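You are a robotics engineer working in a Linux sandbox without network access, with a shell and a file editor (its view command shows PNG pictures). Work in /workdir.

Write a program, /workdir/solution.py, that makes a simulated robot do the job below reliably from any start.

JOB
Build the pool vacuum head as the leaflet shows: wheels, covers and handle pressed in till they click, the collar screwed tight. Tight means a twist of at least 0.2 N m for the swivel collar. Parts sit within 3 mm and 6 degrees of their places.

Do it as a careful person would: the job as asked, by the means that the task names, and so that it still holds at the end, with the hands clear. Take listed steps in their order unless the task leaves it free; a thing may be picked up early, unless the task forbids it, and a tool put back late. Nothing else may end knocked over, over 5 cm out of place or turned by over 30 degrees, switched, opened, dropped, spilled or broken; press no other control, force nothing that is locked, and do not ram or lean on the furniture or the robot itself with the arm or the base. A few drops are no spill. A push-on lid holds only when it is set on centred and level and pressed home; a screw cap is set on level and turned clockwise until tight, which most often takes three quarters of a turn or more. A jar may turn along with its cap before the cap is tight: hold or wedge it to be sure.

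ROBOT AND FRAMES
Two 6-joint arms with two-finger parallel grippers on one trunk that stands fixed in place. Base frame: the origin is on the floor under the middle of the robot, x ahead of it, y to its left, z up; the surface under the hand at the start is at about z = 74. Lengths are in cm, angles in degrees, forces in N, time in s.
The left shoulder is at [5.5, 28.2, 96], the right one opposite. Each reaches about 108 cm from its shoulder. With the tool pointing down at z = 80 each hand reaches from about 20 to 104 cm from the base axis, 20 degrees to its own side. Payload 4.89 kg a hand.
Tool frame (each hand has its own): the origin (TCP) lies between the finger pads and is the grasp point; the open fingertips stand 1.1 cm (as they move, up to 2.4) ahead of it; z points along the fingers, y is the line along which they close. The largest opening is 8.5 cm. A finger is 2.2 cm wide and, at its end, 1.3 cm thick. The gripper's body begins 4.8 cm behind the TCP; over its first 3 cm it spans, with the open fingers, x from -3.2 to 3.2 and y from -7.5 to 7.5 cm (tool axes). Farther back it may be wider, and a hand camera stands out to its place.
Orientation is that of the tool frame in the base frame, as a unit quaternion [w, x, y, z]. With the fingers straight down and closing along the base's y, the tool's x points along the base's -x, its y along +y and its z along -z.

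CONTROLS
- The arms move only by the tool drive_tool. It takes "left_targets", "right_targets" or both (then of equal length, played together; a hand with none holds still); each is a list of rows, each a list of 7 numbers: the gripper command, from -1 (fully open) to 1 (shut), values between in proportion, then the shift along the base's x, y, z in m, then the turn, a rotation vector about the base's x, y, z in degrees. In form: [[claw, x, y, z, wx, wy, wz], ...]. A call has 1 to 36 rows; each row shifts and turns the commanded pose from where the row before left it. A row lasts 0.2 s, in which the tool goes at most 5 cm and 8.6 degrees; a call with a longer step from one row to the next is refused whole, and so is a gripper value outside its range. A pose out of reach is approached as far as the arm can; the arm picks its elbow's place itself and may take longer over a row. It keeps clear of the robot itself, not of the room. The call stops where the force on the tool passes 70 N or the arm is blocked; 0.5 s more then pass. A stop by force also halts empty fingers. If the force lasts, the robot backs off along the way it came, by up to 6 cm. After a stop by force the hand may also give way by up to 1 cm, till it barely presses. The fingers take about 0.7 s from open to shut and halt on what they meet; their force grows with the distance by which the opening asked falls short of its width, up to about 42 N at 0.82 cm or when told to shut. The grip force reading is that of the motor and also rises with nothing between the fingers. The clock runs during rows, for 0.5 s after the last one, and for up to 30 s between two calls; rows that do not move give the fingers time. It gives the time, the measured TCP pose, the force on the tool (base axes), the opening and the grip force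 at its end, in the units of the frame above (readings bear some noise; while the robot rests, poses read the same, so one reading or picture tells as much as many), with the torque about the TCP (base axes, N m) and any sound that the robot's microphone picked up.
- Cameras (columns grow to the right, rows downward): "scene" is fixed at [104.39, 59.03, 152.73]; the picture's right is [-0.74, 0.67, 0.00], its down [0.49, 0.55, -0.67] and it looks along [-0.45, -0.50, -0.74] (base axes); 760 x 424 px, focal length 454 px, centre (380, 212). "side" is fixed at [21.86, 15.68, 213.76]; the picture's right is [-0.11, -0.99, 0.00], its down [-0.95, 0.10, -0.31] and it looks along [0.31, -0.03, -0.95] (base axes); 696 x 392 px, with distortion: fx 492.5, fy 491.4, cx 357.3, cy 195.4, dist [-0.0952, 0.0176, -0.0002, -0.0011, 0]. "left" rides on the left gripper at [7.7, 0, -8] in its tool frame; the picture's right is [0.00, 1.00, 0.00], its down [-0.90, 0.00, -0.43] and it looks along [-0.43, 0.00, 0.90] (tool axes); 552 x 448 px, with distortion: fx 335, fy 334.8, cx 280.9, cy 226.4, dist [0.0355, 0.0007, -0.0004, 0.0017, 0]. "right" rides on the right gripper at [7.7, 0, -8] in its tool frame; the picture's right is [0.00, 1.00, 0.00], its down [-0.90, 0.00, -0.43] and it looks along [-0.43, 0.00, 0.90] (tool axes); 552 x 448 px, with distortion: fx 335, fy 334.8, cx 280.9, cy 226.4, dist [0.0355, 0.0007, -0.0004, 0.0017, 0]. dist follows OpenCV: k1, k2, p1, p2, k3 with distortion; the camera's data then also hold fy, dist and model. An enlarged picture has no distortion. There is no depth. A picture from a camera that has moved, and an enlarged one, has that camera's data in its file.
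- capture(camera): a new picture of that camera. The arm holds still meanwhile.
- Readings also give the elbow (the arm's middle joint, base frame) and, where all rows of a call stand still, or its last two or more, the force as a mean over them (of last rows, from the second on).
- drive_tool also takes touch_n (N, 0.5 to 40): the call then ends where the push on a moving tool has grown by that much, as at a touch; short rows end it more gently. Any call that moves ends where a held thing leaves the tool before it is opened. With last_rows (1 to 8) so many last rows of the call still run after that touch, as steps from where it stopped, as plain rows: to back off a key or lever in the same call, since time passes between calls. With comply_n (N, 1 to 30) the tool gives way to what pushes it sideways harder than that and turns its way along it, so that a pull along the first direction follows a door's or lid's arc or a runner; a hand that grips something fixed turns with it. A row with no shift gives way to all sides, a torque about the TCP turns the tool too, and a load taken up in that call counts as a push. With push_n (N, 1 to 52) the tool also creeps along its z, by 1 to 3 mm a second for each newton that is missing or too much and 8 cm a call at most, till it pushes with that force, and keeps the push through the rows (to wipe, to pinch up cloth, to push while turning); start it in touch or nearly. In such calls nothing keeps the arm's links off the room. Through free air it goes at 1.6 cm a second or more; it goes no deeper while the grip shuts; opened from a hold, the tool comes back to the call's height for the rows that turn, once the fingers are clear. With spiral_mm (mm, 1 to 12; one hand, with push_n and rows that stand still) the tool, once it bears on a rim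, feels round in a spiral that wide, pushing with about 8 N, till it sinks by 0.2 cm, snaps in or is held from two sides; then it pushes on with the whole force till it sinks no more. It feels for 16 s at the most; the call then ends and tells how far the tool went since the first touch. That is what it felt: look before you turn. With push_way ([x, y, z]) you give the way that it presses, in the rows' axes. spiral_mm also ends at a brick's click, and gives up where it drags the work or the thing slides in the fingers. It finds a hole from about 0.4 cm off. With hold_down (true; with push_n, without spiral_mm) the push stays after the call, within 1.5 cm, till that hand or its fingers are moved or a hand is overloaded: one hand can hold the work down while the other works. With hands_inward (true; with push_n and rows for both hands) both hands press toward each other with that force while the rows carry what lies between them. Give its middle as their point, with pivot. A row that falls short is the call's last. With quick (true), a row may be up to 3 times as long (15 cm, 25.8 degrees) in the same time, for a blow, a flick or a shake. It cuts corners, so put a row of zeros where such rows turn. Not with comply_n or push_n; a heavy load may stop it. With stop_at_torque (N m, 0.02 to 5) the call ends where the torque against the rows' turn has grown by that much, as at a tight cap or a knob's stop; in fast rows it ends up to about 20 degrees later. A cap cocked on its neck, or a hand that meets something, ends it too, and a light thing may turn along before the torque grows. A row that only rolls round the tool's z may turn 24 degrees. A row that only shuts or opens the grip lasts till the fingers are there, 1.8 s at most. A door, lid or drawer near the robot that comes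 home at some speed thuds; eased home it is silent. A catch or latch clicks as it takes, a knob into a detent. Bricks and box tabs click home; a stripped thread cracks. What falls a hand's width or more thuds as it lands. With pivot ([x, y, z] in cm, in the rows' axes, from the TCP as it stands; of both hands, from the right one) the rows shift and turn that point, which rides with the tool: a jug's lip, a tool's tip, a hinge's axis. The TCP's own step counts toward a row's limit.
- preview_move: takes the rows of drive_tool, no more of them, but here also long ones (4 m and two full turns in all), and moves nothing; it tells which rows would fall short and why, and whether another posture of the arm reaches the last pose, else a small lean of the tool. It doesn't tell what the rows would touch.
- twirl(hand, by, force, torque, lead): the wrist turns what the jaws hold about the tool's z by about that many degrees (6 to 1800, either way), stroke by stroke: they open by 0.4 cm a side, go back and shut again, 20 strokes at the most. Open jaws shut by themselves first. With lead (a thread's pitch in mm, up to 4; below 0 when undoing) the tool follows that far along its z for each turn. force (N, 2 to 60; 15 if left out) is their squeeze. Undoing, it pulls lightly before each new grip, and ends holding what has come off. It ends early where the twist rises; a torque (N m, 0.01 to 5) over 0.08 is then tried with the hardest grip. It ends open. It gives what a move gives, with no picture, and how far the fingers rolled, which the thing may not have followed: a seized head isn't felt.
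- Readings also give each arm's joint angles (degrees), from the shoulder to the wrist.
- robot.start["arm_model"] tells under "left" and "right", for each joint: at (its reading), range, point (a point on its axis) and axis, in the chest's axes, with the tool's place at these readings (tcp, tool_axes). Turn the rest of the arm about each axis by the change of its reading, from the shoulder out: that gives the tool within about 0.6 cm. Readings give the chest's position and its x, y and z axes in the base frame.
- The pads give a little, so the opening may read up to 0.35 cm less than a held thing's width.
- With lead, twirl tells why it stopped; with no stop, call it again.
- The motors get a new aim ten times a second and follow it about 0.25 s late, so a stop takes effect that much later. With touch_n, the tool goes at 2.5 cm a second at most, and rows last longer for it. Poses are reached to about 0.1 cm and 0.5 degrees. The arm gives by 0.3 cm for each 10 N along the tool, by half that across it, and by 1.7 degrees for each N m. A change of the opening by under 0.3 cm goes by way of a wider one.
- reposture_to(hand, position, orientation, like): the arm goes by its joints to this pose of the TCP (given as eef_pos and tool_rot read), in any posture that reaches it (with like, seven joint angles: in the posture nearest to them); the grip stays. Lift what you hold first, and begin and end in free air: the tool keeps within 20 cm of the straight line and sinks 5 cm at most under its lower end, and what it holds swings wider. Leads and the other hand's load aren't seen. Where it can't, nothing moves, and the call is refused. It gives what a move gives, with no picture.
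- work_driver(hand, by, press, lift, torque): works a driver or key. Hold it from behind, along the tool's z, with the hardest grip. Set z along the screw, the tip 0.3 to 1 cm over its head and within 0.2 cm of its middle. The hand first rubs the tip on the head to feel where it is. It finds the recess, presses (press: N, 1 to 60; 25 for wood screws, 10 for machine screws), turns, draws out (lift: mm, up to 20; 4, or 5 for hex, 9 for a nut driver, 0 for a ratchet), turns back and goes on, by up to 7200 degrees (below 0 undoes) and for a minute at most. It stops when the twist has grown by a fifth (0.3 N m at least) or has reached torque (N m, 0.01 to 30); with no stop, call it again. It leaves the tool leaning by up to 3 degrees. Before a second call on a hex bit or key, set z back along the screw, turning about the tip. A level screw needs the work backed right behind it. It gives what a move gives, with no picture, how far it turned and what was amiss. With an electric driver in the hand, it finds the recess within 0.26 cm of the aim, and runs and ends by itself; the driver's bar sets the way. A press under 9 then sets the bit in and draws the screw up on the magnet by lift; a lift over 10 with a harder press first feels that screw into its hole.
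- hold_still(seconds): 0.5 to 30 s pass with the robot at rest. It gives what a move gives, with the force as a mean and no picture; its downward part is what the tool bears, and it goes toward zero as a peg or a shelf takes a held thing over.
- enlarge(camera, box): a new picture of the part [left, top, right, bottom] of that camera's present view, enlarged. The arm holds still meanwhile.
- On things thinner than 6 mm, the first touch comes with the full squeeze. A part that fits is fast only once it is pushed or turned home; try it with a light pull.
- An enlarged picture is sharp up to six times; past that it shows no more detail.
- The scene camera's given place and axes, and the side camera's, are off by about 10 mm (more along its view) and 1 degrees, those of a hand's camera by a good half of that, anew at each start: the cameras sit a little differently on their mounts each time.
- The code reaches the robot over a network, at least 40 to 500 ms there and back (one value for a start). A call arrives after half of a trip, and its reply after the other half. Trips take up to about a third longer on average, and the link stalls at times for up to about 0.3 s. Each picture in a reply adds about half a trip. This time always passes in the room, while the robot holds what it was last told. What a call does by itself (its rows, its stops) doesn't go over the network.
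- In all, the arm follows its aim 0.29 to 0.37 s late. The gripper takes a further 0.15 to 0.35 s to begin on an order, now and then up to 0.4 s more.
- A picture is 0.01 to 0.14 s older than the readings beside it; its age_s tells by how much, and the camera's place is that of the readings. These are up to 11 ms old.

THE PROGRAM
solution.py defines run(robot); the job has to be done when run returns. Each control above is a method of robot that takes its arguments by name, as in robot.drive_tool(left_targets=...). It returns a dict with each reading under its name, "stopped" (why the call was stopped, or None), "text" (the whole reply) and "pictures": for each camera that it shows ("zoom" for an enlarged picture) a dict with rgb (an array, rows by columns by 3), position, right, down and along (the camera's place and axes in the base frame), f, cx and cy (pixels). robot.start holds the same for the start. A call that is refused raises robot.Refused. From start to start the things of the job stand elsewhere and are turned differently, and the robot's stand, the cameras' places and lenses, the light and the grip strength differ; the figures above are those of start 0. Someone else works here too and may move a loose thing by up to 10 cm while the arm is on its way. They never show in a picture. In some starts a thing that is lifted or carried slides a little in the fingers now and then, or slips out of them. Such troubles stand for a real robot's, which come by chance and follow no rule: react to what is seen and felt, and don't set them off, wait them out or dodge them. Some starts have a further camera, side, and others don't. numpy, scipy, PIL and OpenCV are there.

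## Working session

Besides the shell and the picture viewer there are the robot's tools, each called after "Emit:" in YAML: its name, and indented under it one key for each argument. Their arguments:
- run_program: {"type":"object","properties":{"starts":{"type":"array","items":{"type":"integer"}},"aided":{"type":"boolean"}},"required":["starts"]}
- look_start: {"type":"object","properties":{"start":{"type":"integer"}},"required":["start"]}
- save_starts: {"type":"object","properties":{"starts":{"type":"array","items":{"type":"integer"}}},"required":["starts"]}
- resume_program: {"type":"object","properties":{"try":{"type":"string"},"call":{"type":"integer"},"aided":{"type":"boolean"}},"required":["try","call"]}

Start 0 reads:
t: 0.0
left_eef_pos: [56.27, 26.58, 106.2]
left_tool_rot: [0.0, 0.0, 1.0, 0.0]
left_ft_force: [0.1, -0.1, 0.7]
left_ft_torque: [-0.03, -0.04, 0.0]
left_finger_gap: 8.52
left_finger_force: 0.0
left_joint angles: [2.3, 3.3, 0.0, 98.5, 101.9, 90.0, 2.3]
left_elbow: [8.58, 41.38, 138.31]
right_eef_pos: [54.11, -14.63, 107.65]
right_tool_rot: [0.0, 0.0, 1.0, 0.0]
right_ft_force: [0.3, -0.3, 0.0]
right_ft_torque: [0.0, -0.01, 0.0]
right_finger_gap: 8.52
right_finger_force: 0.0
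right_joint angles: [15.6, 6.8, 0.0, 92.6, 99.4, 90.0, 15.7]
right_elbow: [10.41, -40.01, 138.32]
chest position: [-0.01, 0.01, 96.0]
chest axes: [[1.0, -0.0002, 0.0], [0.0002, 1.0, 0.0], [0.0, 0.0, 1.0]]
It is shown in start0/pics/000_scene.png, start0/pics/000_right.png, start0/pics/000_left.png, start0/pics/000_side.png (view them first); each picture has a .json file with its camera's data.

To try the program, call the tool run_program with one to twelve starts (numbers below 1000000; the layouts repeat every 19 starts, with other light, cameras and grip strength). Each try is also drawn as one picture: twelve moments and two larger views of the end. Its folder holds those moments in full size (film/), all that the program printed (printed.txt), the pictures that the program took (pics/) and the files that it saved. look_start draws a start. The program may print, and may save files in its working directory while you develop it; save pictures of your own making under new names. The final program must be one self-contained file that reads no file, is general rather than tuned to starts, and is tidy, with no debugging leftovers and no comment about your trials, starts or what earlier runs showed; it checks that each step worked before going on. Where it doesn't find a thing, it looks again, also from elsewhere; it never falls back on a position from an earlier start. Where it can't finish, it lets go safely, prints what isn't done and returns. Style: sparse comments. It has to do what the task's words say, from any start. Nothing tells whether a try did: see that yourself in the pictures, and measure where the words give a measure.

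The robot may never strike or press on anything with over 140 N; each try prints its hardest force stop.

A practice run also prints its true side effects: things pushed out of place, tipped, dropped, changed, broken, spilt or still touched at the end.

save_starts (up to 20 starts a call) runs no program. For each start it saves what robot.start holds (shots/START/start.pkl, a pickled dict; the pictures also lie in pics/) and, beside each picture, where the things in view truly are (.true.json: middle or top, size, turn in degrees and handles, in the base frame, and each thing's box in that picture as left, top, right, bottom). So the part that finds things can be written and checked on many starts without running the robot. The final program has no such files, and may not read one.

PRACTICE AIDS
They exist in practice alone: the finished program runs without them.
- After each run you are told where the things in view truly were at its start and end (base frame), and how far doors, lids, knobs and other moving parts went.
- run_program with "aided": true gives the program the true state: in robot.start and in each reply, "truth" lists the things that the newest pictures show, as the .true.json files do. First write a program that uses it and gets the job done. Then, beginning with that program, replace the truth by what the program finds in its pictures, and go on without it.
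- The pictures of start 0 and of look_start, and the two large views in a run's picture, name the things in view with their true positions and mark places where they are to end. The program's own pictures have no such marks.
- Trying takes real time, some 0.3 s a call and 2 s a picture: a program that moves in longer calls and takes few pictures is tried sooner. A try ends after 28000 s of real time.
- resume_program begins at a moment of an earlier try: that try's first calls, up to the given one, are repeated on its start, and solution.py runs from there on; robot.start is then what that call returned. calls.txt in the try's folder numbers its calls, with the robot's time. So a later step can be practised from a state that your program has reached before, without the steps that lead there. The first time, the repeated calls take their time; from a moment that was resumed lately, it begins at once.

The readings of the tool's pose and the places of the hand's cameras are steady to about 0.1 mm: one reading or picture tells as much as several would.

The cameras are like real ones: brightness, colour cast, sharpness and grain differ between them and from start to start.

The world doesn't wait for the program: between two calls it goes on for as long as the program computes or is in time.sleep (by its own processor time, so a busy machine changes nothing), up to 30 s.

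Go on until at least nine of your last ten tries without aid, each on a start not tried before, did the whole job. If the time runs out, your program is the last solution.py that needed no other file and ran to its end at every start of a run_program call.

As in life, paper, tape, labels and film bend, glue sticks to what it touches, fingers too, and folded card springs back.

```bash
cd /workdir; ls -laR . | head -50; cat start0/pics/*.json; nproc; python3 --version
```

```text
.:
total 16
drwxr-xr-x  4 agent agent 4096 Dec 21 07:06 .
drwxr-xr-x 22 root  root  4096 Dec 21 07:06 ..
drwxr-xr-x  2 agent agent 4096 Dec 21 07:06 pics
drwxr-xr-x  3 agent agent 4096 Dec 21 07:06 start0

./pics:
total 8
drwxr-xr-x 2 agent agent 4096 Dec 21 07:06 .
drwxr-xr-x 4 agent agent 4096 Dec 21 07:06 ..

./start0:
total 12
drwxr-xr-x 3 agent agent 4096 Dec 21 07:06 .
drwxr-xr-x 4 agent agent 4096 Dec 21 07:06 ..
drwxr-xr-x 2 agent agent 4096 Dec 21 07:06 pics

./start0/pics:
total 1440
drwxr-xr-x 2 agent agent   4096 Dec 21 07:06 .
drwxr-xr-x 3 agent agent   4096 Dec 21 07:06 ..
-rw-r--r-- 1 agent agent    272 Jan  1  1970 000_left.json
-rw-r--r-- 1 agent agent 306608 Jan  1  1970 000_left.png
-rw-r--r-- 1 agent agent    272 Jan  1  1970 000_right.json
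-rw-r--r-- 1 agent agent 296167 Jan  1  1970 000_right.png
-rw-r--r-- 1 agent agent    197 Jan  1  1970 000_scene.json
-rw-r--r-- 1 agent agent 458948 Jan  1  1970 000_scene.png
-rw-r--r-- 1 agent agent    277 Jan  1  1970 000_side.json
-rw-r--r-- 1 agent agent 379253 Jan  1  1970 000_side.png
{"position": [48.56, 26.49, 114.19], "right": [0.0012, 1.0, -0.001], "down": [0.9021, -0.0007, 0.4316], "along": [0.4316, -0.0015, -0.9021], "f": 335.0, "cx": 280.9, "cy": 226.4, "fy": 334.8, "dist": [0.0355, 0.0007, -0.0004, 0.0017, 0], "model": "radial", "age_s": 0.055}{"position": [46.39, -14.64, 115.68], "right": [0.002, 1.0, 0.0003], "down": [0.9019, -0.0019, 0.4318], "along": [0.4318, -0.0005, -0.9019], "f": 335.0, "cx": 280.9, "cy": 226.4, "fy": 334.8, "dist": [0.0355, 0.0007, -0.0004, 0.0017, 0], "model": "radial", "age_s": 0.036}{"position": [104.39, 59.03, 152.73], "right": [-0.7448, 0.6673, 0.0], "down": [0.4933, 0.5505, -0.6735], "along": [-0.4494, -0.5016, -0.7392], "f": 454.4, "cx": 380.0, "cy": 212.0, "age_s": 0.094}{"position": [21.86, 15.68, 213.76], "right": [-0.1066, -0.9943, 0.0], "down": [-0.9463, 0.1015, -0.3068], "along": [0.3051, -0.0327, -0.9518], "f": 492.5, "cx": 357.3, "cy": 195.4, "fy": 491.4, "dist": [-0.0952, 0.0176, -0.0002, -0.0011, 0], "model": "radial", "age_s": 0.088}2
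Python 3.13.15
```

View /workdir/start0/pics/000_scene.png

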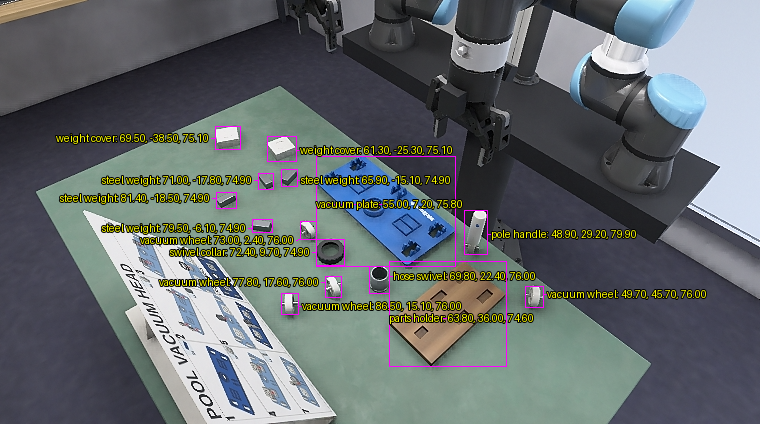

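View /workdir/start0/pics/000_right.png

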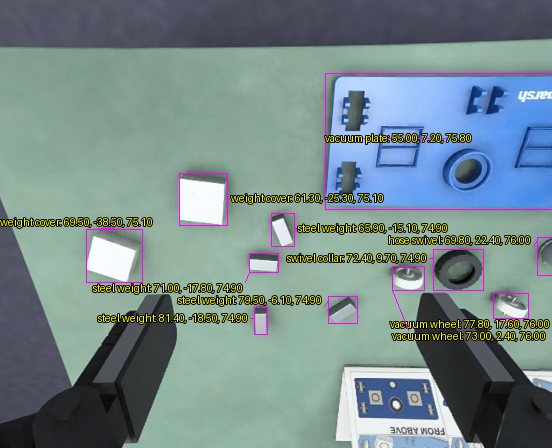

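View /workdir/start0/pics/000_left.png

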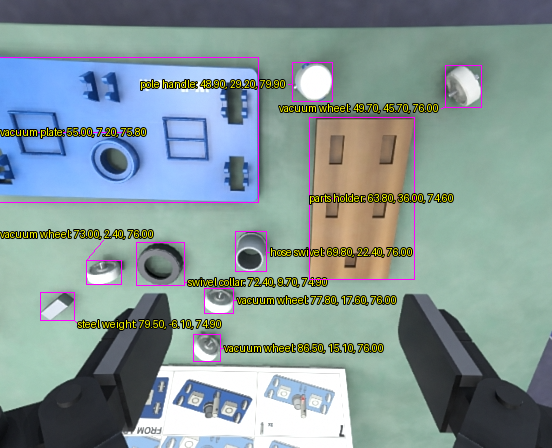

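View /workdir/start0/pics/000_side.png

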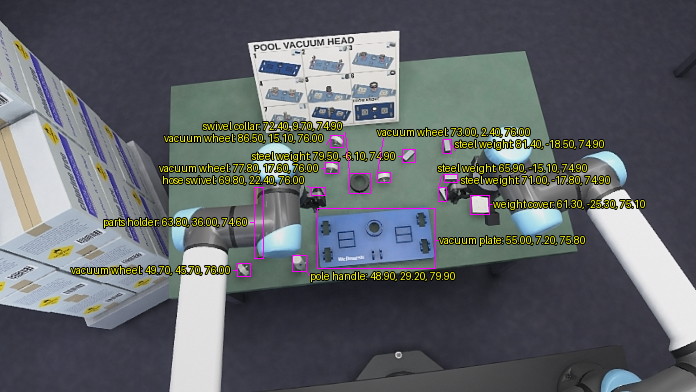

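Emit:
save_starts:
  starts: [0,1,2,3,4,5,6,7,8,9,10,11,12,13,14,15,16,17,18]

```text
shots/0: start.pkl, pics/000_scene.true.json, pics/000_right.true.json, pics/000_left.true.json, pics/000_side.true.json
shots/1: start.pkl, pics/000_scene.true.json, pics/000_right.true.json, pics/000_left.true.json, pics/000_side.true.json
shots/2: start.pkl, pics/000_scene.true.json, pics/000_right.true.json, pics/000_left.true.json, pics/000_side.true.json
shots/3: start.pkl, pics/000_scene.true.json, pics/000_right.true.json, pics/000_left.true.json, pics/000_side.true.json
shots/4: start.pkl, pics/000_scene.true.json, pics/000_right.true.json, pics/000_left.true.json, pics/000_side.true.json
shots/5: start.pkl, pics/000_scene.true.json, pics/000_right.true.json, pics/000_left.true.json, pics/000_side.true.json
shots/6: start.pkl, pics/000_scene.true.json, pics/000_right.true.json, pics/000_left.true.json, pics/000_side.true.json
shots/7: start.pkl, pics/000_scene.true.json, pics/000_right.true.json, pics/000_left.true.json, pics/000_side.true.json
shots/8: start.pkl, pics/000_scene.true.json, pics/000_right.true.json, pics/000_left.true.json, pics/000_side.true.json
shots/9: start.pkl, pics/000_scene.true.json, pics/000_right.true.json, pics/000_left.true.json, pics/000_side.true.json
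shots/10: start.pkl, pics/000_scene.true.json, pics/000_right.true.json, pics/000_left.true.json, pics/000_side.true.json
shots/11: start.pkl, pics/000_scene.true.json, pics/000_right.true.json, pics/000_left.true.json, pics/000_side.true.json
shots/12: start.pkl, pics/000_scene.true.json, pics/000_right.true.json, pics/000_left.true.json, pics/000_side.true.json
shots/13: start.pkl, pics/000_scene.true.json, pics/000_right.true.json, pics/000_left.true.json, pics/000_side.true.json
shots/14: start.pkl, pics/000_scene.true.json, pics/000_right.true.json, pics/000_left.true.json, pics/000_side.true.json
shots/15: start.pkl, pics/000_scene.true.json, pics/000_right.true.json, pics/000_left.true.json, pics/000_side.true.json
shots/16: start.pkl, pics/000_scene.true.json, pics/000_right.true.json, pics/000_left.true.json, pics/000_side.true.json
shots/17: start.pkl, pics/000_scene.true.json, pics/000_right.true.json, pics/000_left.true.json, pics/000_side.true.json
shots/18: start.pkl, pics/000_scene.true.json, pics/000_right.true.json, pics/000_left.true.json, pics/000_side.true.json
```

```bash
cd /workdir; ls -R shots | head -40; cat shots/0/pics/*scene.true.json; python3 -c "
import pickle
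d=pickle.load(open('shots/0/start.pkl','rb'))
for k,v in d.items():
    if k=='pictures':
        for c,p in v.items(): print(c,{a:(b.shape if a=='rgb' else b) for a,b in p.items()})
    else: print(k,':',v)
"; pip list 2>/dev/null
```

```text
shots:
0
1
10
11
12
13
14
15
16
17
18
2
3
4
5
6
7
8
9

shots/0:
pics
start.pkl

shots/0/pics:
000_left.json
000_left.png
000_left.true.json
000_right.json
000_right.png
000_right.true.json
000_scene.json
000_scene.png
000_scene.true.json
000_side.json
000_side.png
000_side.true.json

shots/1:
{"time_s": 0.0, "things": [{"name": "vacuum plate", "centre": [55.0, 7.2, 75.8], "size": [33.0, 15.2, 3.6], "yaw": -91.0, "tilt": 0, "foot_top_z": [74.0, 77.6], "box": [316, 156, 455, 266]}, {"name": "steel weight", "centre": [79.5, -6.1, 74.9], "size": [4.0, 1.8, 1.8], "yaw": 128.0, "tilt": 0, "foot_top_z": [74.0, 75.8], "box": [252, 219, 272, 232]}, {"name": "steel weight", "centre": [71.0, -17.8, 74.9], "size": [4.0, 1.8, 1.8], "yaw": -96.0, "tilt": 0, "foot_top_z": [74.0, 75.8], "box": [258, 173, 273, 189]}, {"name": "steel weight", "centre": [81.4, -18.5, 74.9], "size": [4.0, 1.8, 1.8], "yaw": 179.0, "tilt": 0, "foot_top_z": [74.0, 75.8], "box": [216, 192, 236, 208]}, {"name": "steel weight", "centre": [65.9, -15.1, 74.9], "size": [4.0, 1.8, 1.8], "yaw": 20.0, "tilt": 0, "foot_top_z": [74.0, 75.8], "box": [281, 169, 297, 186]}, {"name": "hose swivel", "centre": [69.8, 22.4, 76.0], "size": [4.1, 4.1, 4.0], "yaw": -139.0, "tilt": 0, "foot_top_z": [74.0, 78.0], "box": [369, 266, 389, 293]}, {"name": "vacuum wheel", "centre": [77.8, 17.6, 76.0], "size": [3.2, 3.9, 3.9], "yaw": 165.0, "tilt": 0, "foot_top_z": [74.0, 77.9], "box": [325, 276, 341, 297]}, {"name": "vacuum wheel", "centre": [49.7, 45.7, 76.0], "size": [3.2, 3.9, 3.9], "yaw": 126.0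, "tilt": 0, "foot_top_z": [74.0, 77.9], "box": [525, 286, 543, 307]}, {"name": "vacuum wheel", "centre": [73.0, 2.4, 76.0], "size": [3.2, 3.9, 3.9], "yaw": -178.0, "tilt": 0, "foot_top_z": [74.0, 77.9], "box": [300, 221, 316, 239]}, {"name": "vacuum wheel", "centre": [86.5, 15.1, 76.0], "size": [3.2, 3.9, 3.9], "yaw": -36.0, "tilt": 0, "foot_top_z": [74.0, 77.9], "box": [281, 293, 298, 314]}, {"name": "weight cover", "centre": [61.3, -25.3, 75.1], "size": [5.6, 5.6, 2.3], "yaw": 172.0, "tilt": 0, "foot_top_z": [74.0, 76.3], "box": [267, 136, 296, 161]}, {"name": "weight cover", "centre": [69.5, -38.5, 75.1], "size": [5.6, 5.6, 2.3], "yaw": -24.0, "tilt": 0, "foot_top_z": [74.0, 76.3], "box": [215, 126, 240, 149]}, {"name": "swivel collar", "centre": [72.4, 9.7, 74.9], "size": [5.9, 5.9, 1.8], "yaw": -71.0, "tilt": 0, "foot_top_z": [74.0, 75.8], "box": [316, 239, 344, 265]}, {"name": "pole handle", "centre": [48.9, 29.2, 79.9], "size": [3.2, 3.2, 11.8], "yaw": 121.0, "tilt": 0, "foot_top_z": [74.0, 85.8], "box": [464, 210, 487, 254]}, {"name": "parts holder", "centre": [63.8, 36.0, 74.6], "size": [11.0, 21.5, 1.3], "yaw": -90.0, "tilt": 0, "foot_top_z": [74.0, 75.3], "box": [389, 261, 506, 366]}]}stopped : None
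text : t: 0.0
left_eef_pos: [56.27, 26.58, 106.2]
left_tool_rot: [0.0, 0.0, 1.0, 0.0]
left_ft_force: [0.1, -0.1, 0.7]
left_ft_torque: [-0.03, -0.04, 0.0]
left_finger_gap: 8.52
left_finger_force: 0.0
left_joint angles: [2.3, 3.3, 0.0, 98.5, 101.9, 90.0, 2.3]
left_elbow: [8.58, 41.38, 138.31]
right_eef_pos: [54.11, -14.63, 107.65]
right_tool_rot: [0.0, 0.0, 1.0, 0.0]
right_ft_force: [0.3, -0.3, 0.0]
right_ft_torque: [0.0, -0.01, 0.0]
right_finger_gap: 8.52
right_finger_force: 0.0
right_joint angles: [15.6, 6.8, 0.0, 92.6, 99.4, 90.0, 15.7]
right_elbow: [10.41, -40.01, 138.32]
chest position: [-0.01, 0.01, 96.0]
chest axes: [[1.0, -0.0002, 0.0], [0.0002, 1.0, 0.0], [0.0, 0.0, 1.0]]
t : 0.0
left_eef_pos : [56.27, 26.58, 106.2]
left_tool_rot : [0.0, 0.0, 1.0, 0.0]
left_ft_force : [0.1, -0.1, 0.7]
left_ft_torque : [-0.03, -0.04, 0.0]
left_finger_gap : 8.52
left_finger_force : 0.0
left_joint angles : [2.3, 3.3, 0.0, 98.5, 101.9, 90.0, 2.3]
left_elbow : [8.58, 41.38, 138.31]
right_eef_pos : [54.11, -14.63, 107.65]
right_tool_rot : [0.0, 0.0, 1.0, 0.0]
right_ft_force : [0.3, -0.3, 0.0]
right_ft_torque : [0.0, -0.01, 0.0]
right_finger_gap : 8.52
right_finger_force : 0.0
right_joint angles : [15.6, 6.8, 0.0, 92.6, 99.4, 90.0, 15.7]
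right_elbow : [10.41, -40.01, 138.32]
chest position : [-0.01, 0.01, 96.0]
chest axes : [[1.0, -0.0002, 0.0], [0.0002, 1.0, 0.0], [0.0, 0.0, 1.0]]
scene {'position': array([104.39,  59.03, 152.73]), 'right': array([-0.7448,  0.6673,  0.    ]), 'down': array([ 0.4933,  0.5505, -0.6735]), 'along': array([-0.4494, -0.5016, -0.7392]), 'f': 454.4, 'cx': 380.0, 'cy': 212.0, 'age_s': 0.094, 'rgb': (424, 760, 3)}
right {'position': array([ 46.39, -14.64, 115.68]), 'right': array([2.e-03, 1.e+00, 3.e-04]), 'down': array([ 0.9019, -0.0019,  0.4318]), 'along': array([ 4.318e-01, -5.000e-04, -9.019e-01]), 'f': 335.0, 'cx': 280.9, 'cy': 226.4, 'fy': 334.8, 'dist': array([ 0.0355,  0.0007, -0.0004,  0.0017,  0.    ]), 'model': 'radial', 'age_s': 0.036, 'rgb': (448, 552, 3)}
left {'position': array([ 48.56,  26.49, 114.19]), 'right': array([ 0.0012,  1.    , -0.001 ]), 'down': array([ 9.021e-01, -7.000e-04,  4.316e-01]), 'along': array([ 0.4316, -0.0015, -0.9021]), 'f': 335.0, 'cx': 280.9, 'cy': 226.4, 'fy': 334.8, 'dist': array([ 0.0355,  0.0007, -0.0004,  0.0017,  0.    ]), 'model': 'radial', 'age_s': 0.055, 'rgb': (448, 552, 3)}
side {'position': array([ 21.86,  15.68, 213.76]), 'right': array([-0.1066, -0.9943,  0.    ]), 'down': array([-0.9463,  0.1015, -0.3068]), 'along': array([ 0.3051, -0.0327, -0.9518]), 'f': 492.5, 'cx': 357.3, 'cy': 195.4, 'fy': 491.4, 'dist': array([-0.0952,  0.0176, -0.0002, -0.0011,  0.    ]), 'model': 'radial', 'age_s': 0.088, 'rgb': (392, 696, 3)}
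arm_model : {'left': {'at': [2.28, 3.32, 0.0, 98.53, 101.87, 89.98, 2.28], 'range': [[-170.0, 170.0], [-95.0, 112.0], [0.0, 0.0], [2.0, 164.0], [-66.0, 273.0], [-170.0, 170.0], [-175.0, 175.0]], 'point': [[6.0, 42.0, 0.0], [5.45, 28.21, 0.0], [5.45, 28.21, 0.0], [8.43, 41.2, 42.43], [46.77, 39.68, 34.38], [46.26, 26.99, 34.38], [56.26, 26.59, 24.38]], 'axis': [[0.0, 0.0, -1.0], [0.0397, 0.9992, 0.0], [0.0, 0.0, 0.0], [0.0397, 0.9992, 0.0], [-0.0397, -0.9992, 0.0], [0.9992, -0.0397, 0.0003], [-0.0003, 0.0003, 1.0]], 'slides': [False, False, False, False, False, False, False], 'tcp': [56.26, 26.58, 10.18], 'tool_axes': [[-1.0, -0.0001, -0.0003], [-0.0001, 1.0, -0.0003], [0.0003, -0.0003, -1.0]]}, 'right': {'at': [15.63, 6.76, 0.0, 92.55, 99.36, 89.96, 15.65], 'range': [[-170.0, 170.0], [-95.0, 112.0], [0.0, 0.0], [2.0, 164.0], [-66.0, 273.0], [-170.0, 170.0], [-175.0, 175.0]], 'point': [[6.0, -42.0, 0.0], [2.28, -28.71, 0.0], [2.28, -28.71, 0.0], [10.63, -39.98, 42.2], [47.88, -29.56, 35.86], [44.46, -17.33, 35.86], [54.1, -14.62, 25.87]], 'axis': [[0.0, 0.0, 1.0], [-0.2694, 0.963, 0.0], [0.0, 0.0, 0.0], [-0.2694, 0.963, 0.0], [0.2694, -0.963, 0.0], [-0.963, -0.2694, -0.0008], [0.0006, 0.0008, -1.0]], 'slides': [False, False, False, False, False, False, False], 'tcp': [54.11, -14.61, 11.66], 'tool_axes': [[-1.0, 0.0005, -0.0006], [0.0005, 1.0, 0.0008], [0.0006, 0.0008, -1.0]]}}
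```

```bash
cd /workdir; mkdir -p tmp; cat > tmp/mont.py <<'E'
import pickle, numpy as np, cv2, json
from PIL import Image
for cam in ['scene']:
    ims=[]
    for s in range(19):
        d=pickle.load(open(f'shots/{s}/start.pkl','rb'))
        p=d['pictures']
        print(s,{c:(p[c]['rgb'].shape[:2],round(p[c]['f'])) for c in p}, d['left_eef_pos'], d['right_eef_pos'], p['scene']['position'],d['chest position'])
        im=cv2.resize(p[cam]['rgb'],(640,360)).copy()
        cv2.putText(im,str(s),(10,30),0,1,(255,255,0),2)
        ims.append(im)
    ims.append(np.zeros_like(ims[0]));ims.append(np.zeros_like(ims[0]))
    for k in range(0,19,9):
        sub=ims[k:k+9]
        while len(sub)<9: sub.append(np.zeros_like(ims[0]))
        Image.fromarray(np.vstack([np.hstack(sub[i:i+3]) for i in range(0,9,3)])).save(f'tmp/m_{cam}_{k}.png')
for s in range(19):
    th={}
    for c in ['scene','left','right','side']:
        try: t=json.load(open(f'shots/{s}/pics/000_{c}.true.json'))
        except: continue
        for x in t['things']: th[(x['name'],tuple(x['centre']))]=x
    print('---',s)
    print('; '.join(f"{k[0]} {k[1]} {x['size']} {x['yaw']} {x['tilt']}" for k,x in sorted(th.items())) if s<4 else '; '.join(f"{k[0].split()[-1]} {k[1][0]:.0f},{k[1][1]:.0f},{k[1][2]} {x['yaw']:.0f}"+(f" T{x['tilt']}" if x['tilt'] else '') for k,x in sorted(th.items())))
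E
python3 tmp/mont.py
```

```text
0 {'scene': ((424, 760), 454), 'right': ((448, 552), 335), 'left': ((448, 552), 335), 'side': ((392, 696), 492)} [56.27, 26.58, 106.2] [54.11, -14.63, 107.65] [104.39  59.03 152.73] [-0.01, 0.01, 96.0]
1 {'scene': ((424, 760), 508), 'right': ((448, 552), 335), 'left': ((448, 552), 335), 'side': ((392, 696), 432)} [58.98, 31.61, 98.51] [53.44, -16.89, 104.87] [ 39.   -63.45 139.01] [0.01, 0.0, 95.99]
2 {'scene': ((424, 760), 418), 'right': ((448, 552), 335), 'left': ((448, 552), 335), 'side': ((392, 696), 468)} [51.95, 21.1, 104.7] [54.8, -26.09, 107.93] [ 55.95  66.92 148.01] [-0.01, -0.02, 96.01]
3 {'scene': ((424, 760), 487), 'right': ((448, 552), 335), 'left': ((448, 552), 335), 'side': ((392, 696), 429)} [53.32, 17.3, 107.87] [61.03, -35.04, 103.71] [ 51.    62.9  138.48] [0.0, -0.02, 96.01]
4 {'scene': ((424, 760), 440), 'right': ((448, 552), 335), 'left': ((448, 552), 335), 'side': ((392, 696), 404)} [50.64, 24.04, 103.32] [55.95, -19.63, 99.05] [ 52.48  87.54 146.19] [0.01, 0.0, 95.98]
5 {'scene': ((424, 760), 387), 'right': ((448, 552), 335), 'left': ((448, 552), 335), 'side': ((392, 696), 450)} [54.2, 14.35, 108.65] [62.98, -41.54, 106.3] [116.   -60.33 159.07] [-0.01, -0.0, 96.01]
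6 {'scene': ((424, 760), 479), 'right': ((448, 552), 335), 'left': ((448, 552), 335), 'side': ((392, 696), 384)} [67.68, 29.92, 103.75] [56.19, -36.4, 98.54] [ 59.81 -63.04 164.57] [-0.0, -0.0, 96.0]
7 {'scene': ((424, 760), 440), 'right': ((448, 552), 335), 'left': ((448, 552), 335), 'side': ((392, 696), 405)} [49.75, 25.87, 105.06] [57.04, -16.47, 106.54] [ 43.43  73.42 144.6 ] [0.01, -0.02, 96.01]
8 {'scene': ((424, 760), 570), 'right': ((448, 552), 335), 'left': ((448, 552), 335), 'side': ((392, 696), 412)} [58.19, 19.48, 102.89] [57.14, -22.21, 102.55] [ 13.13  56.7  135.68] [-0.01, -0.01, 95.99]
9 {'scene': ((424, 760), 400), 'right': ((448, 552), 335), 'left': ((448, 552), 335), 'side': ((392, 696), 420)} [54.07, 14.74, 106.54] [53.19, -31.22, 101.4] [ 56.39  54.75 166.57] [-0.0, 0.01, 96.0]
10 {'scene': ((424, 760), 433), 'right': ((448, 552), 335), 'left': ((448, 552), 335), 'side': ((392, 696), 492)} [46.55, 37.25, 100.52] [55.29, -9.08, 102.26] [ 35.66  59.38 159.42] [0.01, -0.02, 96.0]
11 {'scene': ((424, 760), 449), 'right': ((448, 552), 335), 'left': ((448, 552), 335), 'side': ((392, 696), 432)} [57.02, 16.57, 100.53] [69.74, -39.33, 103.32] [125.85  27.3  155.34] [0.01, -0.0, 96.01]
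12 {'scene': ((424, 760), 503), 'right': ((448, 552), 335), 'left': ((448, 552), 335), 'side': ((392, 696), 439)} [65.62, 32.65, 105.8] [54.24, -14.09, 101.51] [117.44  55.52 160.41] [-0.01, -0.0, 96.02]
13 {'scene': ((424, 760), 487), 'right': ((448, 552), 335), 'left': ((448, 552), 335), 'side': ((392, 696), 446)} [51.77, 21.5, 99.09] [65.76, -29.94, 101.11] [124.46  -9.57 158.19] [-0.02, -0.01, 96.01]
14 {'scene': ((424, 760), 398), 'right': ((448, 552), 335), 'left': ((448, 552), 335), 'side': ((392, 696), 413)} [58.22, 16.76, 104.67] [64.39, -34.05, 104.23] [ 63.55 -80.99 152.2 ] [-0.0, 0.01, 96.01]
15 {'scene': ((424, 760), 582), 'right': ((448, 552), 335), 'left': ((448, 552), 335), 'side': ((392, 696), 398)} [54.52, 31.23, 106.94] [66.72, -30.15, 108.31] [ 32.88 -64.72 142.85] [0.01, -0.01, 96.0]
16 {'scene': ((424, 760), 476), 'right': ((448, 552), 335), 'left': ((448, 552), 335), 'side': ((392, 696), 371)} [59.6, 39.44, 108.14] [63.56, -14.75, 103.28] [122.2   29.1  164.44] [0.0, -0.02, 96.0]
17 {'scene': ((424, 760), 453), 'right': ((448, 552), 335), 'left': ((448, 552), 335), 'side': ((392, 696), 322)} [55.62, 21.09, 106.31] [51.66, -21.74, 104.45] [105.87 -26.25 164.74] [0.0, 0.01, 96.0]
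18 {'scene': ((424, 760), 582), 'right': ((448, 552), 335), 'left': ((448, 552), 335), 'side': ((392, 696), 342)} [58.42, 21.73, 107.61] [67.54, -22.31, 99.26] [ 14.63  89.04 152.95] [-0.03, -0.0, 96.01]
--- 0
hose swivel (69.8, 22.4, 76.0) [4.1, 4.1, 4.0] -139.0 0; parts holder (63.8, 36.0, 74.6) [11.0, 21.5, 1.3] -90.0 0; pole handle (48.9, 29.2, 79.9) [3.2, 3.2, 11.8] 121.0 0; steel weight (65.9, -15.1, 74.9) [4.0, 1.8, 1.8] 20.0 0; steel weight (71.0, -17.8, 74.9) [4.0, 1.8, 1.8] -96.0 0; steel weight (79.5, -6.1, 74.9) [4.0, 1.8, 1.8] 128.0 0; steel weight (81.4, -18.5, 74.9) [4.0, 1.8, 1.8] 179.0 0; swivel collar (72.4, 9.7, 74.9) [5.9, 5.9, 1.8] -71.0 0; vacuum plate (55.0, 7.2, 75.8) [33.0, 15.2, 3.6] -91.0 0; vacuum wheel (49.7, 45.7, 76.0) [3.2, 3.9, 3.9] 126.0 0; vacuum wheel (73.0, 2.4, 76.0) [3.2, 3.9, 3.9] -178.0 0; vacuum wheel (77.8, 17.6, 76.0) [3.2, 3.9, 3.9] 165.0 0; vacuum wheel (86.5, 15.1, 76.0) [3.2, 3.9, 3.9] -36.0 0; weight cover (61.3, -25.3, 75.1) [5.6, 5.6, 2.3] 172.0 0; weight cover (69.5, -38.5, 75.1) [5.6, 5.6, 2.3] -24.0 0
--- 1
hose swivel (73.7, 13.1, 76.0) [4.1, 4.1, 4.0] 176.0 0; parts holder (63.8, 36.0, 74.6) [11.0, 21.5, 1.3] -90.0 0; pole handle (74.4, 22.1, 79.9) [3.2, 3.2, 11.8] 109.0 0; steel weight (53.7, -13.5, 74.9) [4.0, 1.8, 1.8] 39.0 0; steel weight (70.7, -13.7, 74.9) [4.0, 1.8, 1.8] -101.0 0; steel weight (76.6, 0.4, 74.9) [4.0, 1.8, 1.8] -7.0 0; steel weight (77.7, -14.1, 74.9) [4.0, 1.8, 1.8] -174.0 0; swivel collar (69.5, -27.0, 74.9) [5.9, 5.9, 1.8] -170.0 0; vacuum plate (59.7, 7.8, 75.8) [33.0, 15.2, 3.6] -90.0 0; vacuum wheel (48.7, 39.8, 76.0) [3.2, 3.9, 3.9] 53.0 0; vacuum wheel (61.9, 52.5, 76.0) [3.2, 3.9, 3.9] -171.0 0; vacuum wheel (81.2, 16.1, 76.0) [3.2, 3.9, 3.9] 158.0 0; vacuum wheel (85.0, 25.1, 76.0) [3.2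, 3.9, 3.9] -40.0 0; weight cover (72.8, -6.3, 75.1) [5.6, 5.6, 2.3] 18.0 0; weight cover (83.2, 7.4, 75.1) [5.6, 5.6, 2.3] 81.0 0
--- 2
hose swivel (93.7, 0.4, 76.0) [4.1, 4.1, 4.0] 13.0 0; parts holder (78.8, 21.0, 74.6) [11.0, 21.5, 1.3] -90.0 0; pole handle (72.2, 32.6, 79.9) [3.2, 3.2, 11.8] -124.0 0; steel weight (62.3, -25.4, 74.9) [4.0, 1.8, 1.8] 28.0 0; steel weight (70.2, -23.5, 74.9) [4.0, 1.8, 1.8] -178.0 0; steel weight (70.7, -42.5, 74.9) [4.0, 1.8, 1.8] 121.0 0; steel weight (87.2, -46.9, 74.9) [4.0, 1.8, 1.8] -138.0 0; swivel collar (90.5, -33.7, 74.9) [5.9, 5.9, 1.8] 108.0 0; vacuum plate (73.9, -3.1, 75.8) [33.0, 15.2, 3.6] -92.0 0; vacuum wheel (60.1, 21.9, 76.0) [3.2, 3.9, 3.9] -51.0 0; vacuum wheel (79.9, 37.1, 76.0) [3.2, 3.9, 3.9] -107.0 0; vacuum wheel (87.3, -6.5, 76.0) [3.2, 3.9, 3.9] 93.0 0; vacuum wheel (95.5, 12.5, 76.0) [3.2, 3.9, 3.9] 16.0 0; weight cover (68.6, -34.9, 75.1) [5.6, 5.6, 2.3] 4.0 0; weight cover (80.1, -31.2, 75.1) [5.6, 5.6, 2.3] -139.0 0
--- 3
hose swivel (98.5, 6.3, 76.0) [4.1, 4.1, 4.0] -98.0 0; parts holder (78.8, 26.0, 74.6) [11.0, 21.5, 1.3] -90.0 0; pole handle (85.6, 12.4, 79.9) [3.2, 3.2, 11.8] -55.0 0; steel weight (72.1, -34.5, 74.9) [4.0, 1.8, 1.8] -121.0 0; steel weight (73.5, -22.6, 74.9) [4.0, 1.8, 1.8] 166.0 0; steel weight (76.8, -29.6, 74.9) [4.0, 1.8, 1.8] 0.0 0; steel weight (95.0, -39.9, 74.9) [4.0, 1.8, 1.8] -144.0 0; swivel collar (80.8, -40.3, 74.9) [5.9, 5.9, 1.8] 51.0 0; vacuum plate (73.7, -2.8, 75.8) [33.0, 15.2, 3.6] -88.0 0; vacuum wheel (61.6, 26.1, 76.0) [3.2, 3.9, 3.9] 15.0 0; vacuum wheel (67.0, 18.3, 76.0) [3.2, 3.9, 3.9] 128.0 0; vacuum wheel (93.4, 13.0, 76.0) [3.2, 3.9, 3.9] -153.0 0; vacuum wheel (94.9, 21.1, 76.0) [3.2, 3.9, 3.9] 42.0 0; weight cover (89.8, -31.1, 75.1) [5.6, 5.6, 2.3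] -100.0 0; weight cover (93.2, -1.2, 75.1) [5.6, 5.6, 2.3] 86.0 0
--- 4
swivel 62,38,76.0 5; holder 79,36,74.6 -90; handle 86,45,79.9 -105; weight 64,4,74.9 -133; weight 71,-13,74.9 -22; weight 90,2,74.9 126; weight 94,-34,74.9 -166; collar 98,-23,74.9 55; plate 76,8,75.8 -89; wheel 73,51,76.0 114; wheel 92,24,76.0 -43; wheel 94,34,76.0 133; wheel 94,9,76.0 -73; cover 82,-30,75.1 16; cover 90,-13,75.1 -28
--- 5
swivel 97,-24,76.0 69; holder 74,6,74.6 -90; handle 81,-34,79.9 -129; weight 56,-25,74.9 -110; weight 60,-58,74.9 24; weight 62,-45,74.9 131; weight 86,-27,74.9 -164; collar 82,-19,74.9 -136; plate 66,-22,75.8 -90; wheel 59,3,76.0 -20; wheel 74,21,76.0 15; wheel 79,-4,76.0 12; wheel 90,-5,76.0 -53; cover 83,-58,75.1 -2; cover 91,-36,75.1 170
--- 6
swivel 92,6,76.0 153; holder 79,21,74.6 -90; handle 77,34,79.9 65; weight 64,-42,74.9 41; weight 70,-34,74.9 -50; weight 94,-24,74.9 11; weight 101,-36,74.9 134; collar 90,-3,74.9 -90; plate 76,-7,75.8 -91; wheel 62,11,76.0 0; wheel 72,34,76.0 -178; wheel 76,14,76.0 -77; wheel 92,31,75.5 91 T117; cover 81,-32,75.1 135; cover 90,-33,75.1 -178
--- 7
swivel 94,43,76.0 -146; holder 74,36,74.6 -90; handle 62,47,79.9 -66; weight 60,-17,74.9 8; weight 65,-27,74.9 -68; weight 89,7,74.9 168; weight 89,-12,74.9 82; collar 93,-1,74.9 100; plate 67,11,75.8 78; wheel 59,40,76.0 180; wheel 85,25,76.0 128; wheel 92,13,76.0 86; wheel 94,28,76.0 -146; cover 71,-14,75.1 -133; cover 83,-2,75.1 -108
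--- 8
swivel 90,-1,76.0 146; holder 74,26,74.6 -90; handle 95,8,79.9 -106; weight 57,-20,74.9 125; weight 58,-26,74.9 129; weight 82,-15,74.9 -114; weight 90,-26,74.9 60; collar 75,-28,74.9 129; plate 69,-3,75.8 -94; wheel 58,19,76.0 -120; wheel 58,29,76.0 19; wheel 68,40,76.0 -150; wheel 88,18,76.0 160; cover 63,-45,75.1 172; cover 93,-18,75.1 93
--- 9
swivel 94,7,76.0 165; holder 79,26,74.6 -90; handle 64,24,79.9 -113; weight 63,-40,74.9 109; weight 71,-48,74.9 -101; weight 81,-43,74.9 -37; weight 90,-28,74.9 -17; collar 69,-24,74.9 -99; plate 75,1,75.8 -90; wheel 63,17,76.0 126; wheel 65,38,76.0 -96; wheel 89,14,76.0 158; wheel 92,-8,76.0 83; cover 80,-23,75.1 60; cover 98,-24,75.1 5
--- 10
swivel 85,16,76.0 107; holder 79,36,74.6 -90; handle 64,36,79.9 -92; weight 74,-38,74.9 152; weight 76,-21,74.9 132; weight 86,-21,74.9 115; weight 90,-27,74.9 -47; collar 95,7,74.9 86; plate 73,6,75.8 -89; wheel 68,27,76.0 170; wheel 76,49,76.0 -120; wheel 84,49,76.0 85; wheel 94,20,76.0 25; cover 92,-2,75.1 49; cover 101,-14,75.1 -104
--- 11
swivel 87,5,76.0 -103; holder 74,21,74.6 -90; handle 61,12,79.9 -73; weight 58,-32,74.9 -117; weight 59,-48,74.9 42; weight 67,-41,74.9 164; weight 81,-10,74.9 116; collar 85,-20,74.9 -87; plate 68,-9,75.8 -88; wheel 61,31,76.0 53; wheel 90,-3,76.0 -26; wheel 96,22,76.0 75; wheel 99,12,76.0 -103; cover 66,-32,75.1 -118; cover 82,-31,75.1 -67
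--- 12
swivel 94,-6,76.0 -177; holder 74,36,74.6 -90; handle 72,50,79.9 -117; weight 56,-4,74.9 -31; weight 68,-36,74.9 153; weight 75,-26,74.9 94; weight 95,-23,74.9 -110; collar 83,-21,74.9 -4; plate 68,8,75.8 -90; wheel 56,16,76.0 21; wheel 65,51,76.0 -165; wheel 83,19,76.0 41; wheel 91,39,76.0 130; cover 84,-5,75.1 -118; cover 85,4,75.1 40
--- 13
swivel 80,-9,76.0 -110; holder 69,21,74.6 -90; handle 56,32,79.9 122; weight 63,-52,74.9 -168; weight 68,-33,74.9 -115; weight 75,-35,74.9 159; weight 76,-28,74.9 113; collar 87,-19,74.9 -7; plate 59,-8,75.8 -91; wheel 55,17,76.0 -122; wheel 65,32,76.0 -178; wheel 72,33,76.0 -94; wheel 74,0,76.0 -174; cover 83,-40,75.1 -14; cover 85,-30,75.1 -131
--- 14
swivel 63,10,76.0 -164; holder 79,16,74.6 -90; handle 92,6,79.9 -13; weight 61,-14,74.9 -92; weight 67,-35,74.9 127; weight 86,-40,74.9 -15; weight 88,-50,74.9 -109; collar 89,-29,74.9 92; plate 73,-13,75.8 -93; wheel 86,2,76.0 0; wheel 91,28,76.0 -109; wheel 91,-16,76.0 58; wheel 93,17,76.0 -159; cover 67,-47,75.1 37; cover 80,-54,75.1 152
--- 15
swivel 84,23,76.0 -170; holder 64,26,74.6 -90; handle 52,35,79.9 -96; weight 52,-26,74.9 57; weight 53,-34,74.9 -157; weight 71,-10,74.9 132; weight 86,-14,74.9 97; collar 72,15,74.9 -32; plate 58,-2,75.8 -90; wheel 46,10,76.0 -32; wheel 72,37,76.0 1; wheel 74,-2,76.0 136; wheel 82,14,76.0 -175; cover 67,-26,75.1 -174; cover 80,-24,75.1 -42
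--- 16
swivel 93,25,76.0 -30; holder 79,36,74.6 -90; handle 87,22,79.9 -23; weight 62,-4,74.9 -136; weight 62,3,74.9 -17; weight 64,-26,74.9 139; weight 77,-19,74.9 -154; collar 91,-8,74.9 116; plate 74,10,75.8 -89; wheel 82,50,76.0 104; wheel 88,15,76.0 1; wheel 94,34,76.0 -85; wheel 95,44,76.0 35; cover 79,-29,75.1 138; cover 84,-17,75.1 123
--- 17
swivel 76,-9,76.0 154; holder 59,21,74.6 -90; handle 73,-0,79.9 -58; weight 46,-23,74.9 -171; weight 48,-43,74.9 42; weight 65,-25,74.9 15; weight 73,-35,74.9 -92; collar 65,-17,74.9 113; plate 51,-3,75.8 -88; wheel 47,30,76.0 -103; wheel 64,-3,76.0 -103; wheel 78,8,76.0 -174; wheel 79,14,76.0 -64; cover 46,-33,75.1 180; cover 76,-22,75.1 -81
--- 18
swivel 99,15,76.0 45; holder 84,26,74.6 -90; handle 90,16,79.9 -18; weight 70,-28,74.9 14; weight 73,-37,74.9 87; weight 77,-30,74.9 160; weight 84,-26,74.9 38; collar 95,-0,74.9 -3; plate 76,-4,75.8 93; wheel 73,14,76.0 168 T135; wheel 76,35,76.0 109; wheel 86,41,76.0 -23; wheel 107,28,76.0 -177; cover 92,-10,75.1 -116; cover 93,-26,75.1 131
```

View /workdir/tmp/m_scene_0.png

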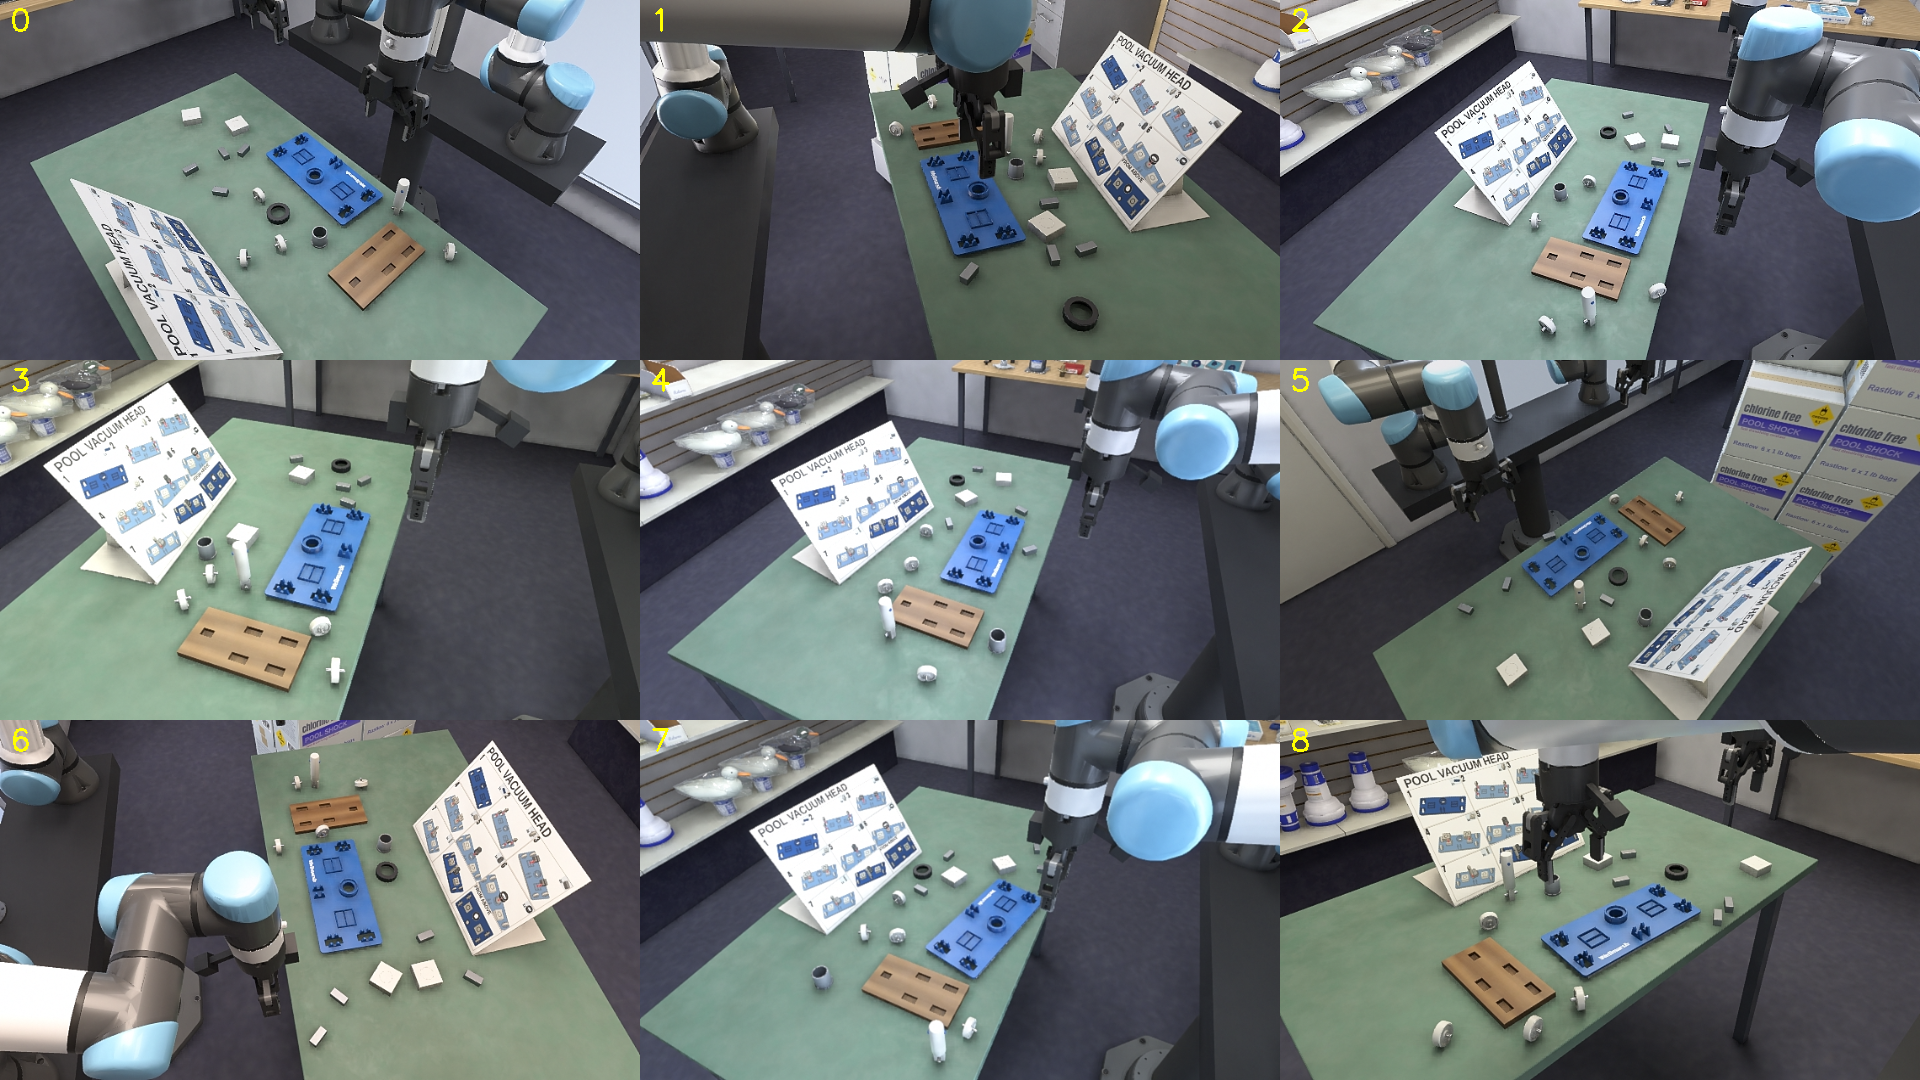

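View /workdir/tmp/m_scene_9.png

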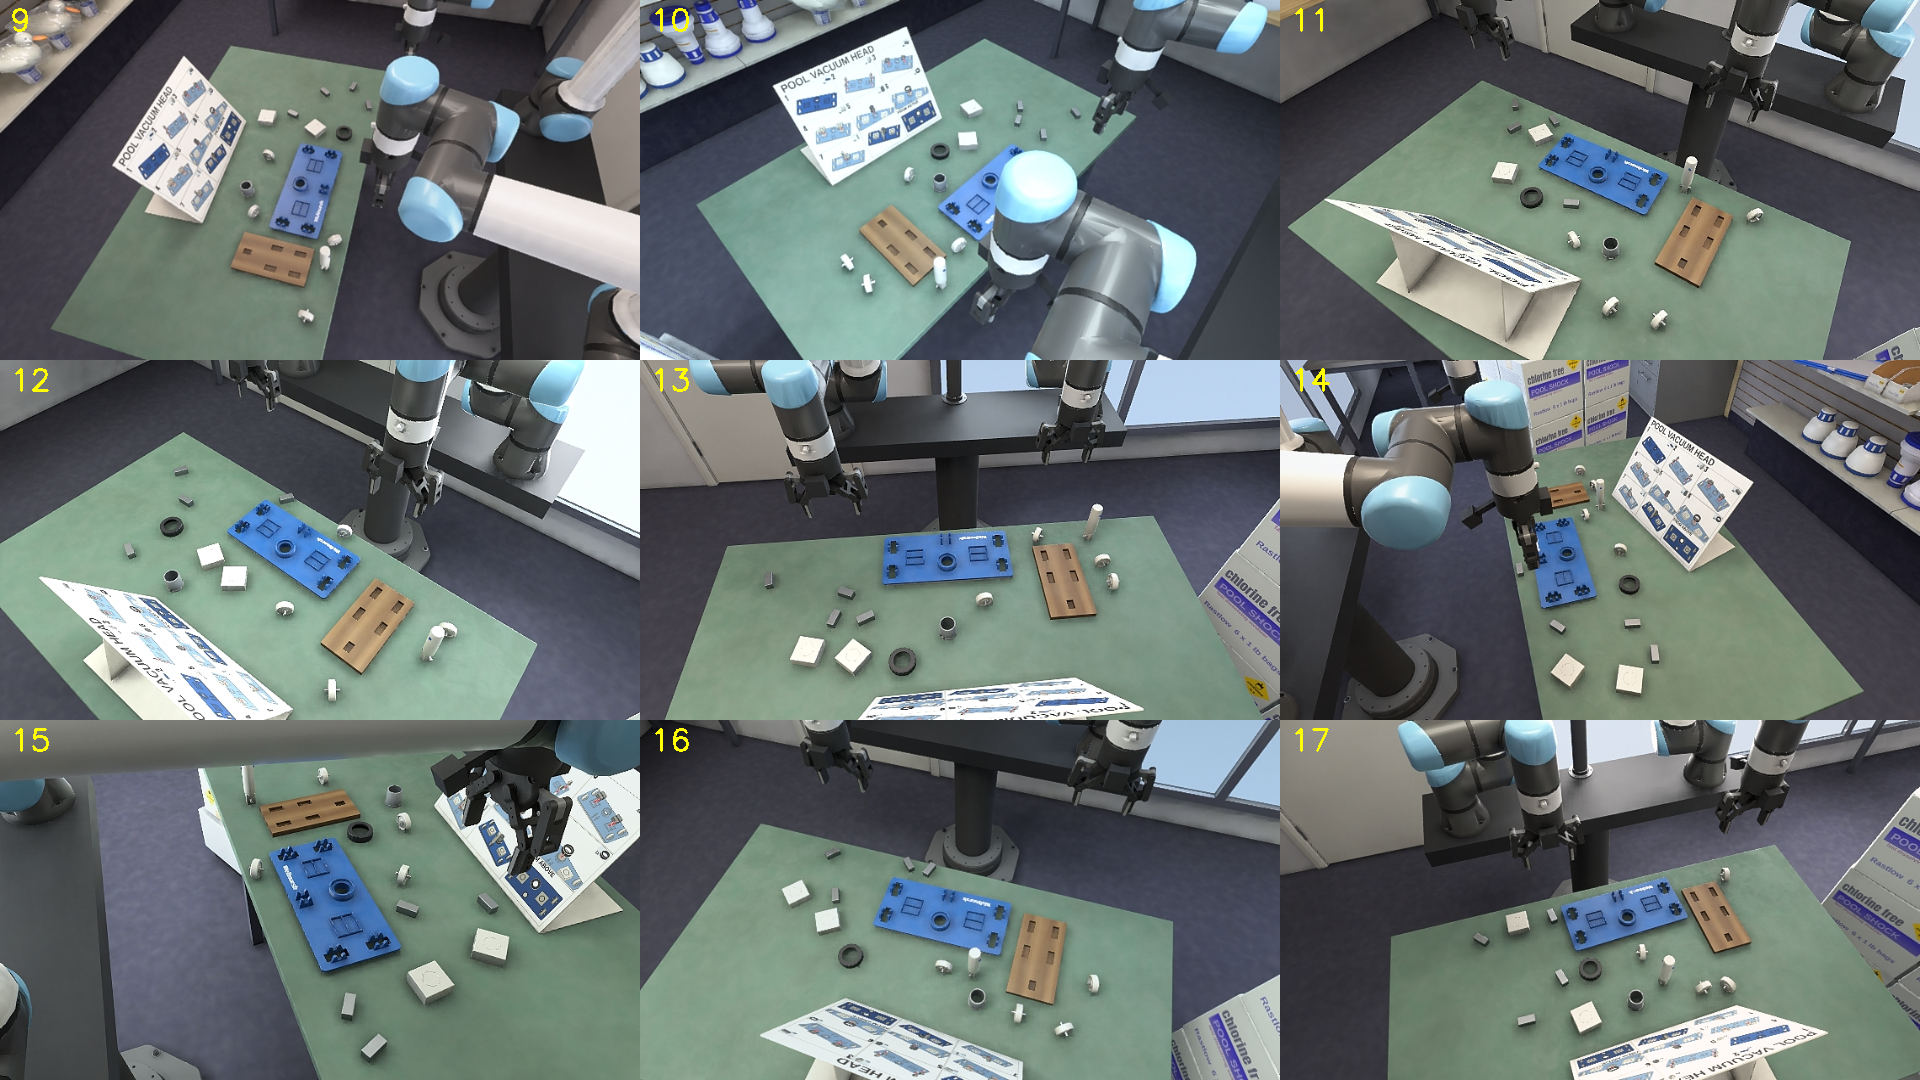

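```bash
cd /workdir; cat > solution.py <<'E'
def run(robot):
    for box in ([245,25,405,130],[248,45,330,95],[320,38,402,88],[252,80,334,130],[322,75,404,125]):
        r=robot.enlarge(camera='side',box=box)
        print(r['text']); print({k:(v.shape if k=='rgb' else v) for k,v in r['pictures']['zoom'].items()})
    r=robot.enlarge(camera='left',box=[0,40,280,220])
    print(r['text']); print({k:(v.shape if k=='rgb' else v) for k,v in r['pictures']['zoom'].items()})
    r=robot.capture(camera='left')
    print(r['text'], r.keys())
    r=robot.drive_tool(left_targets=[[-1,0,0,0.01,0,0,0]])
    print(r['text'], r.keys(), r['pictures'].keys())
    print(dir(robot))
E
```

```text
(no output)
```

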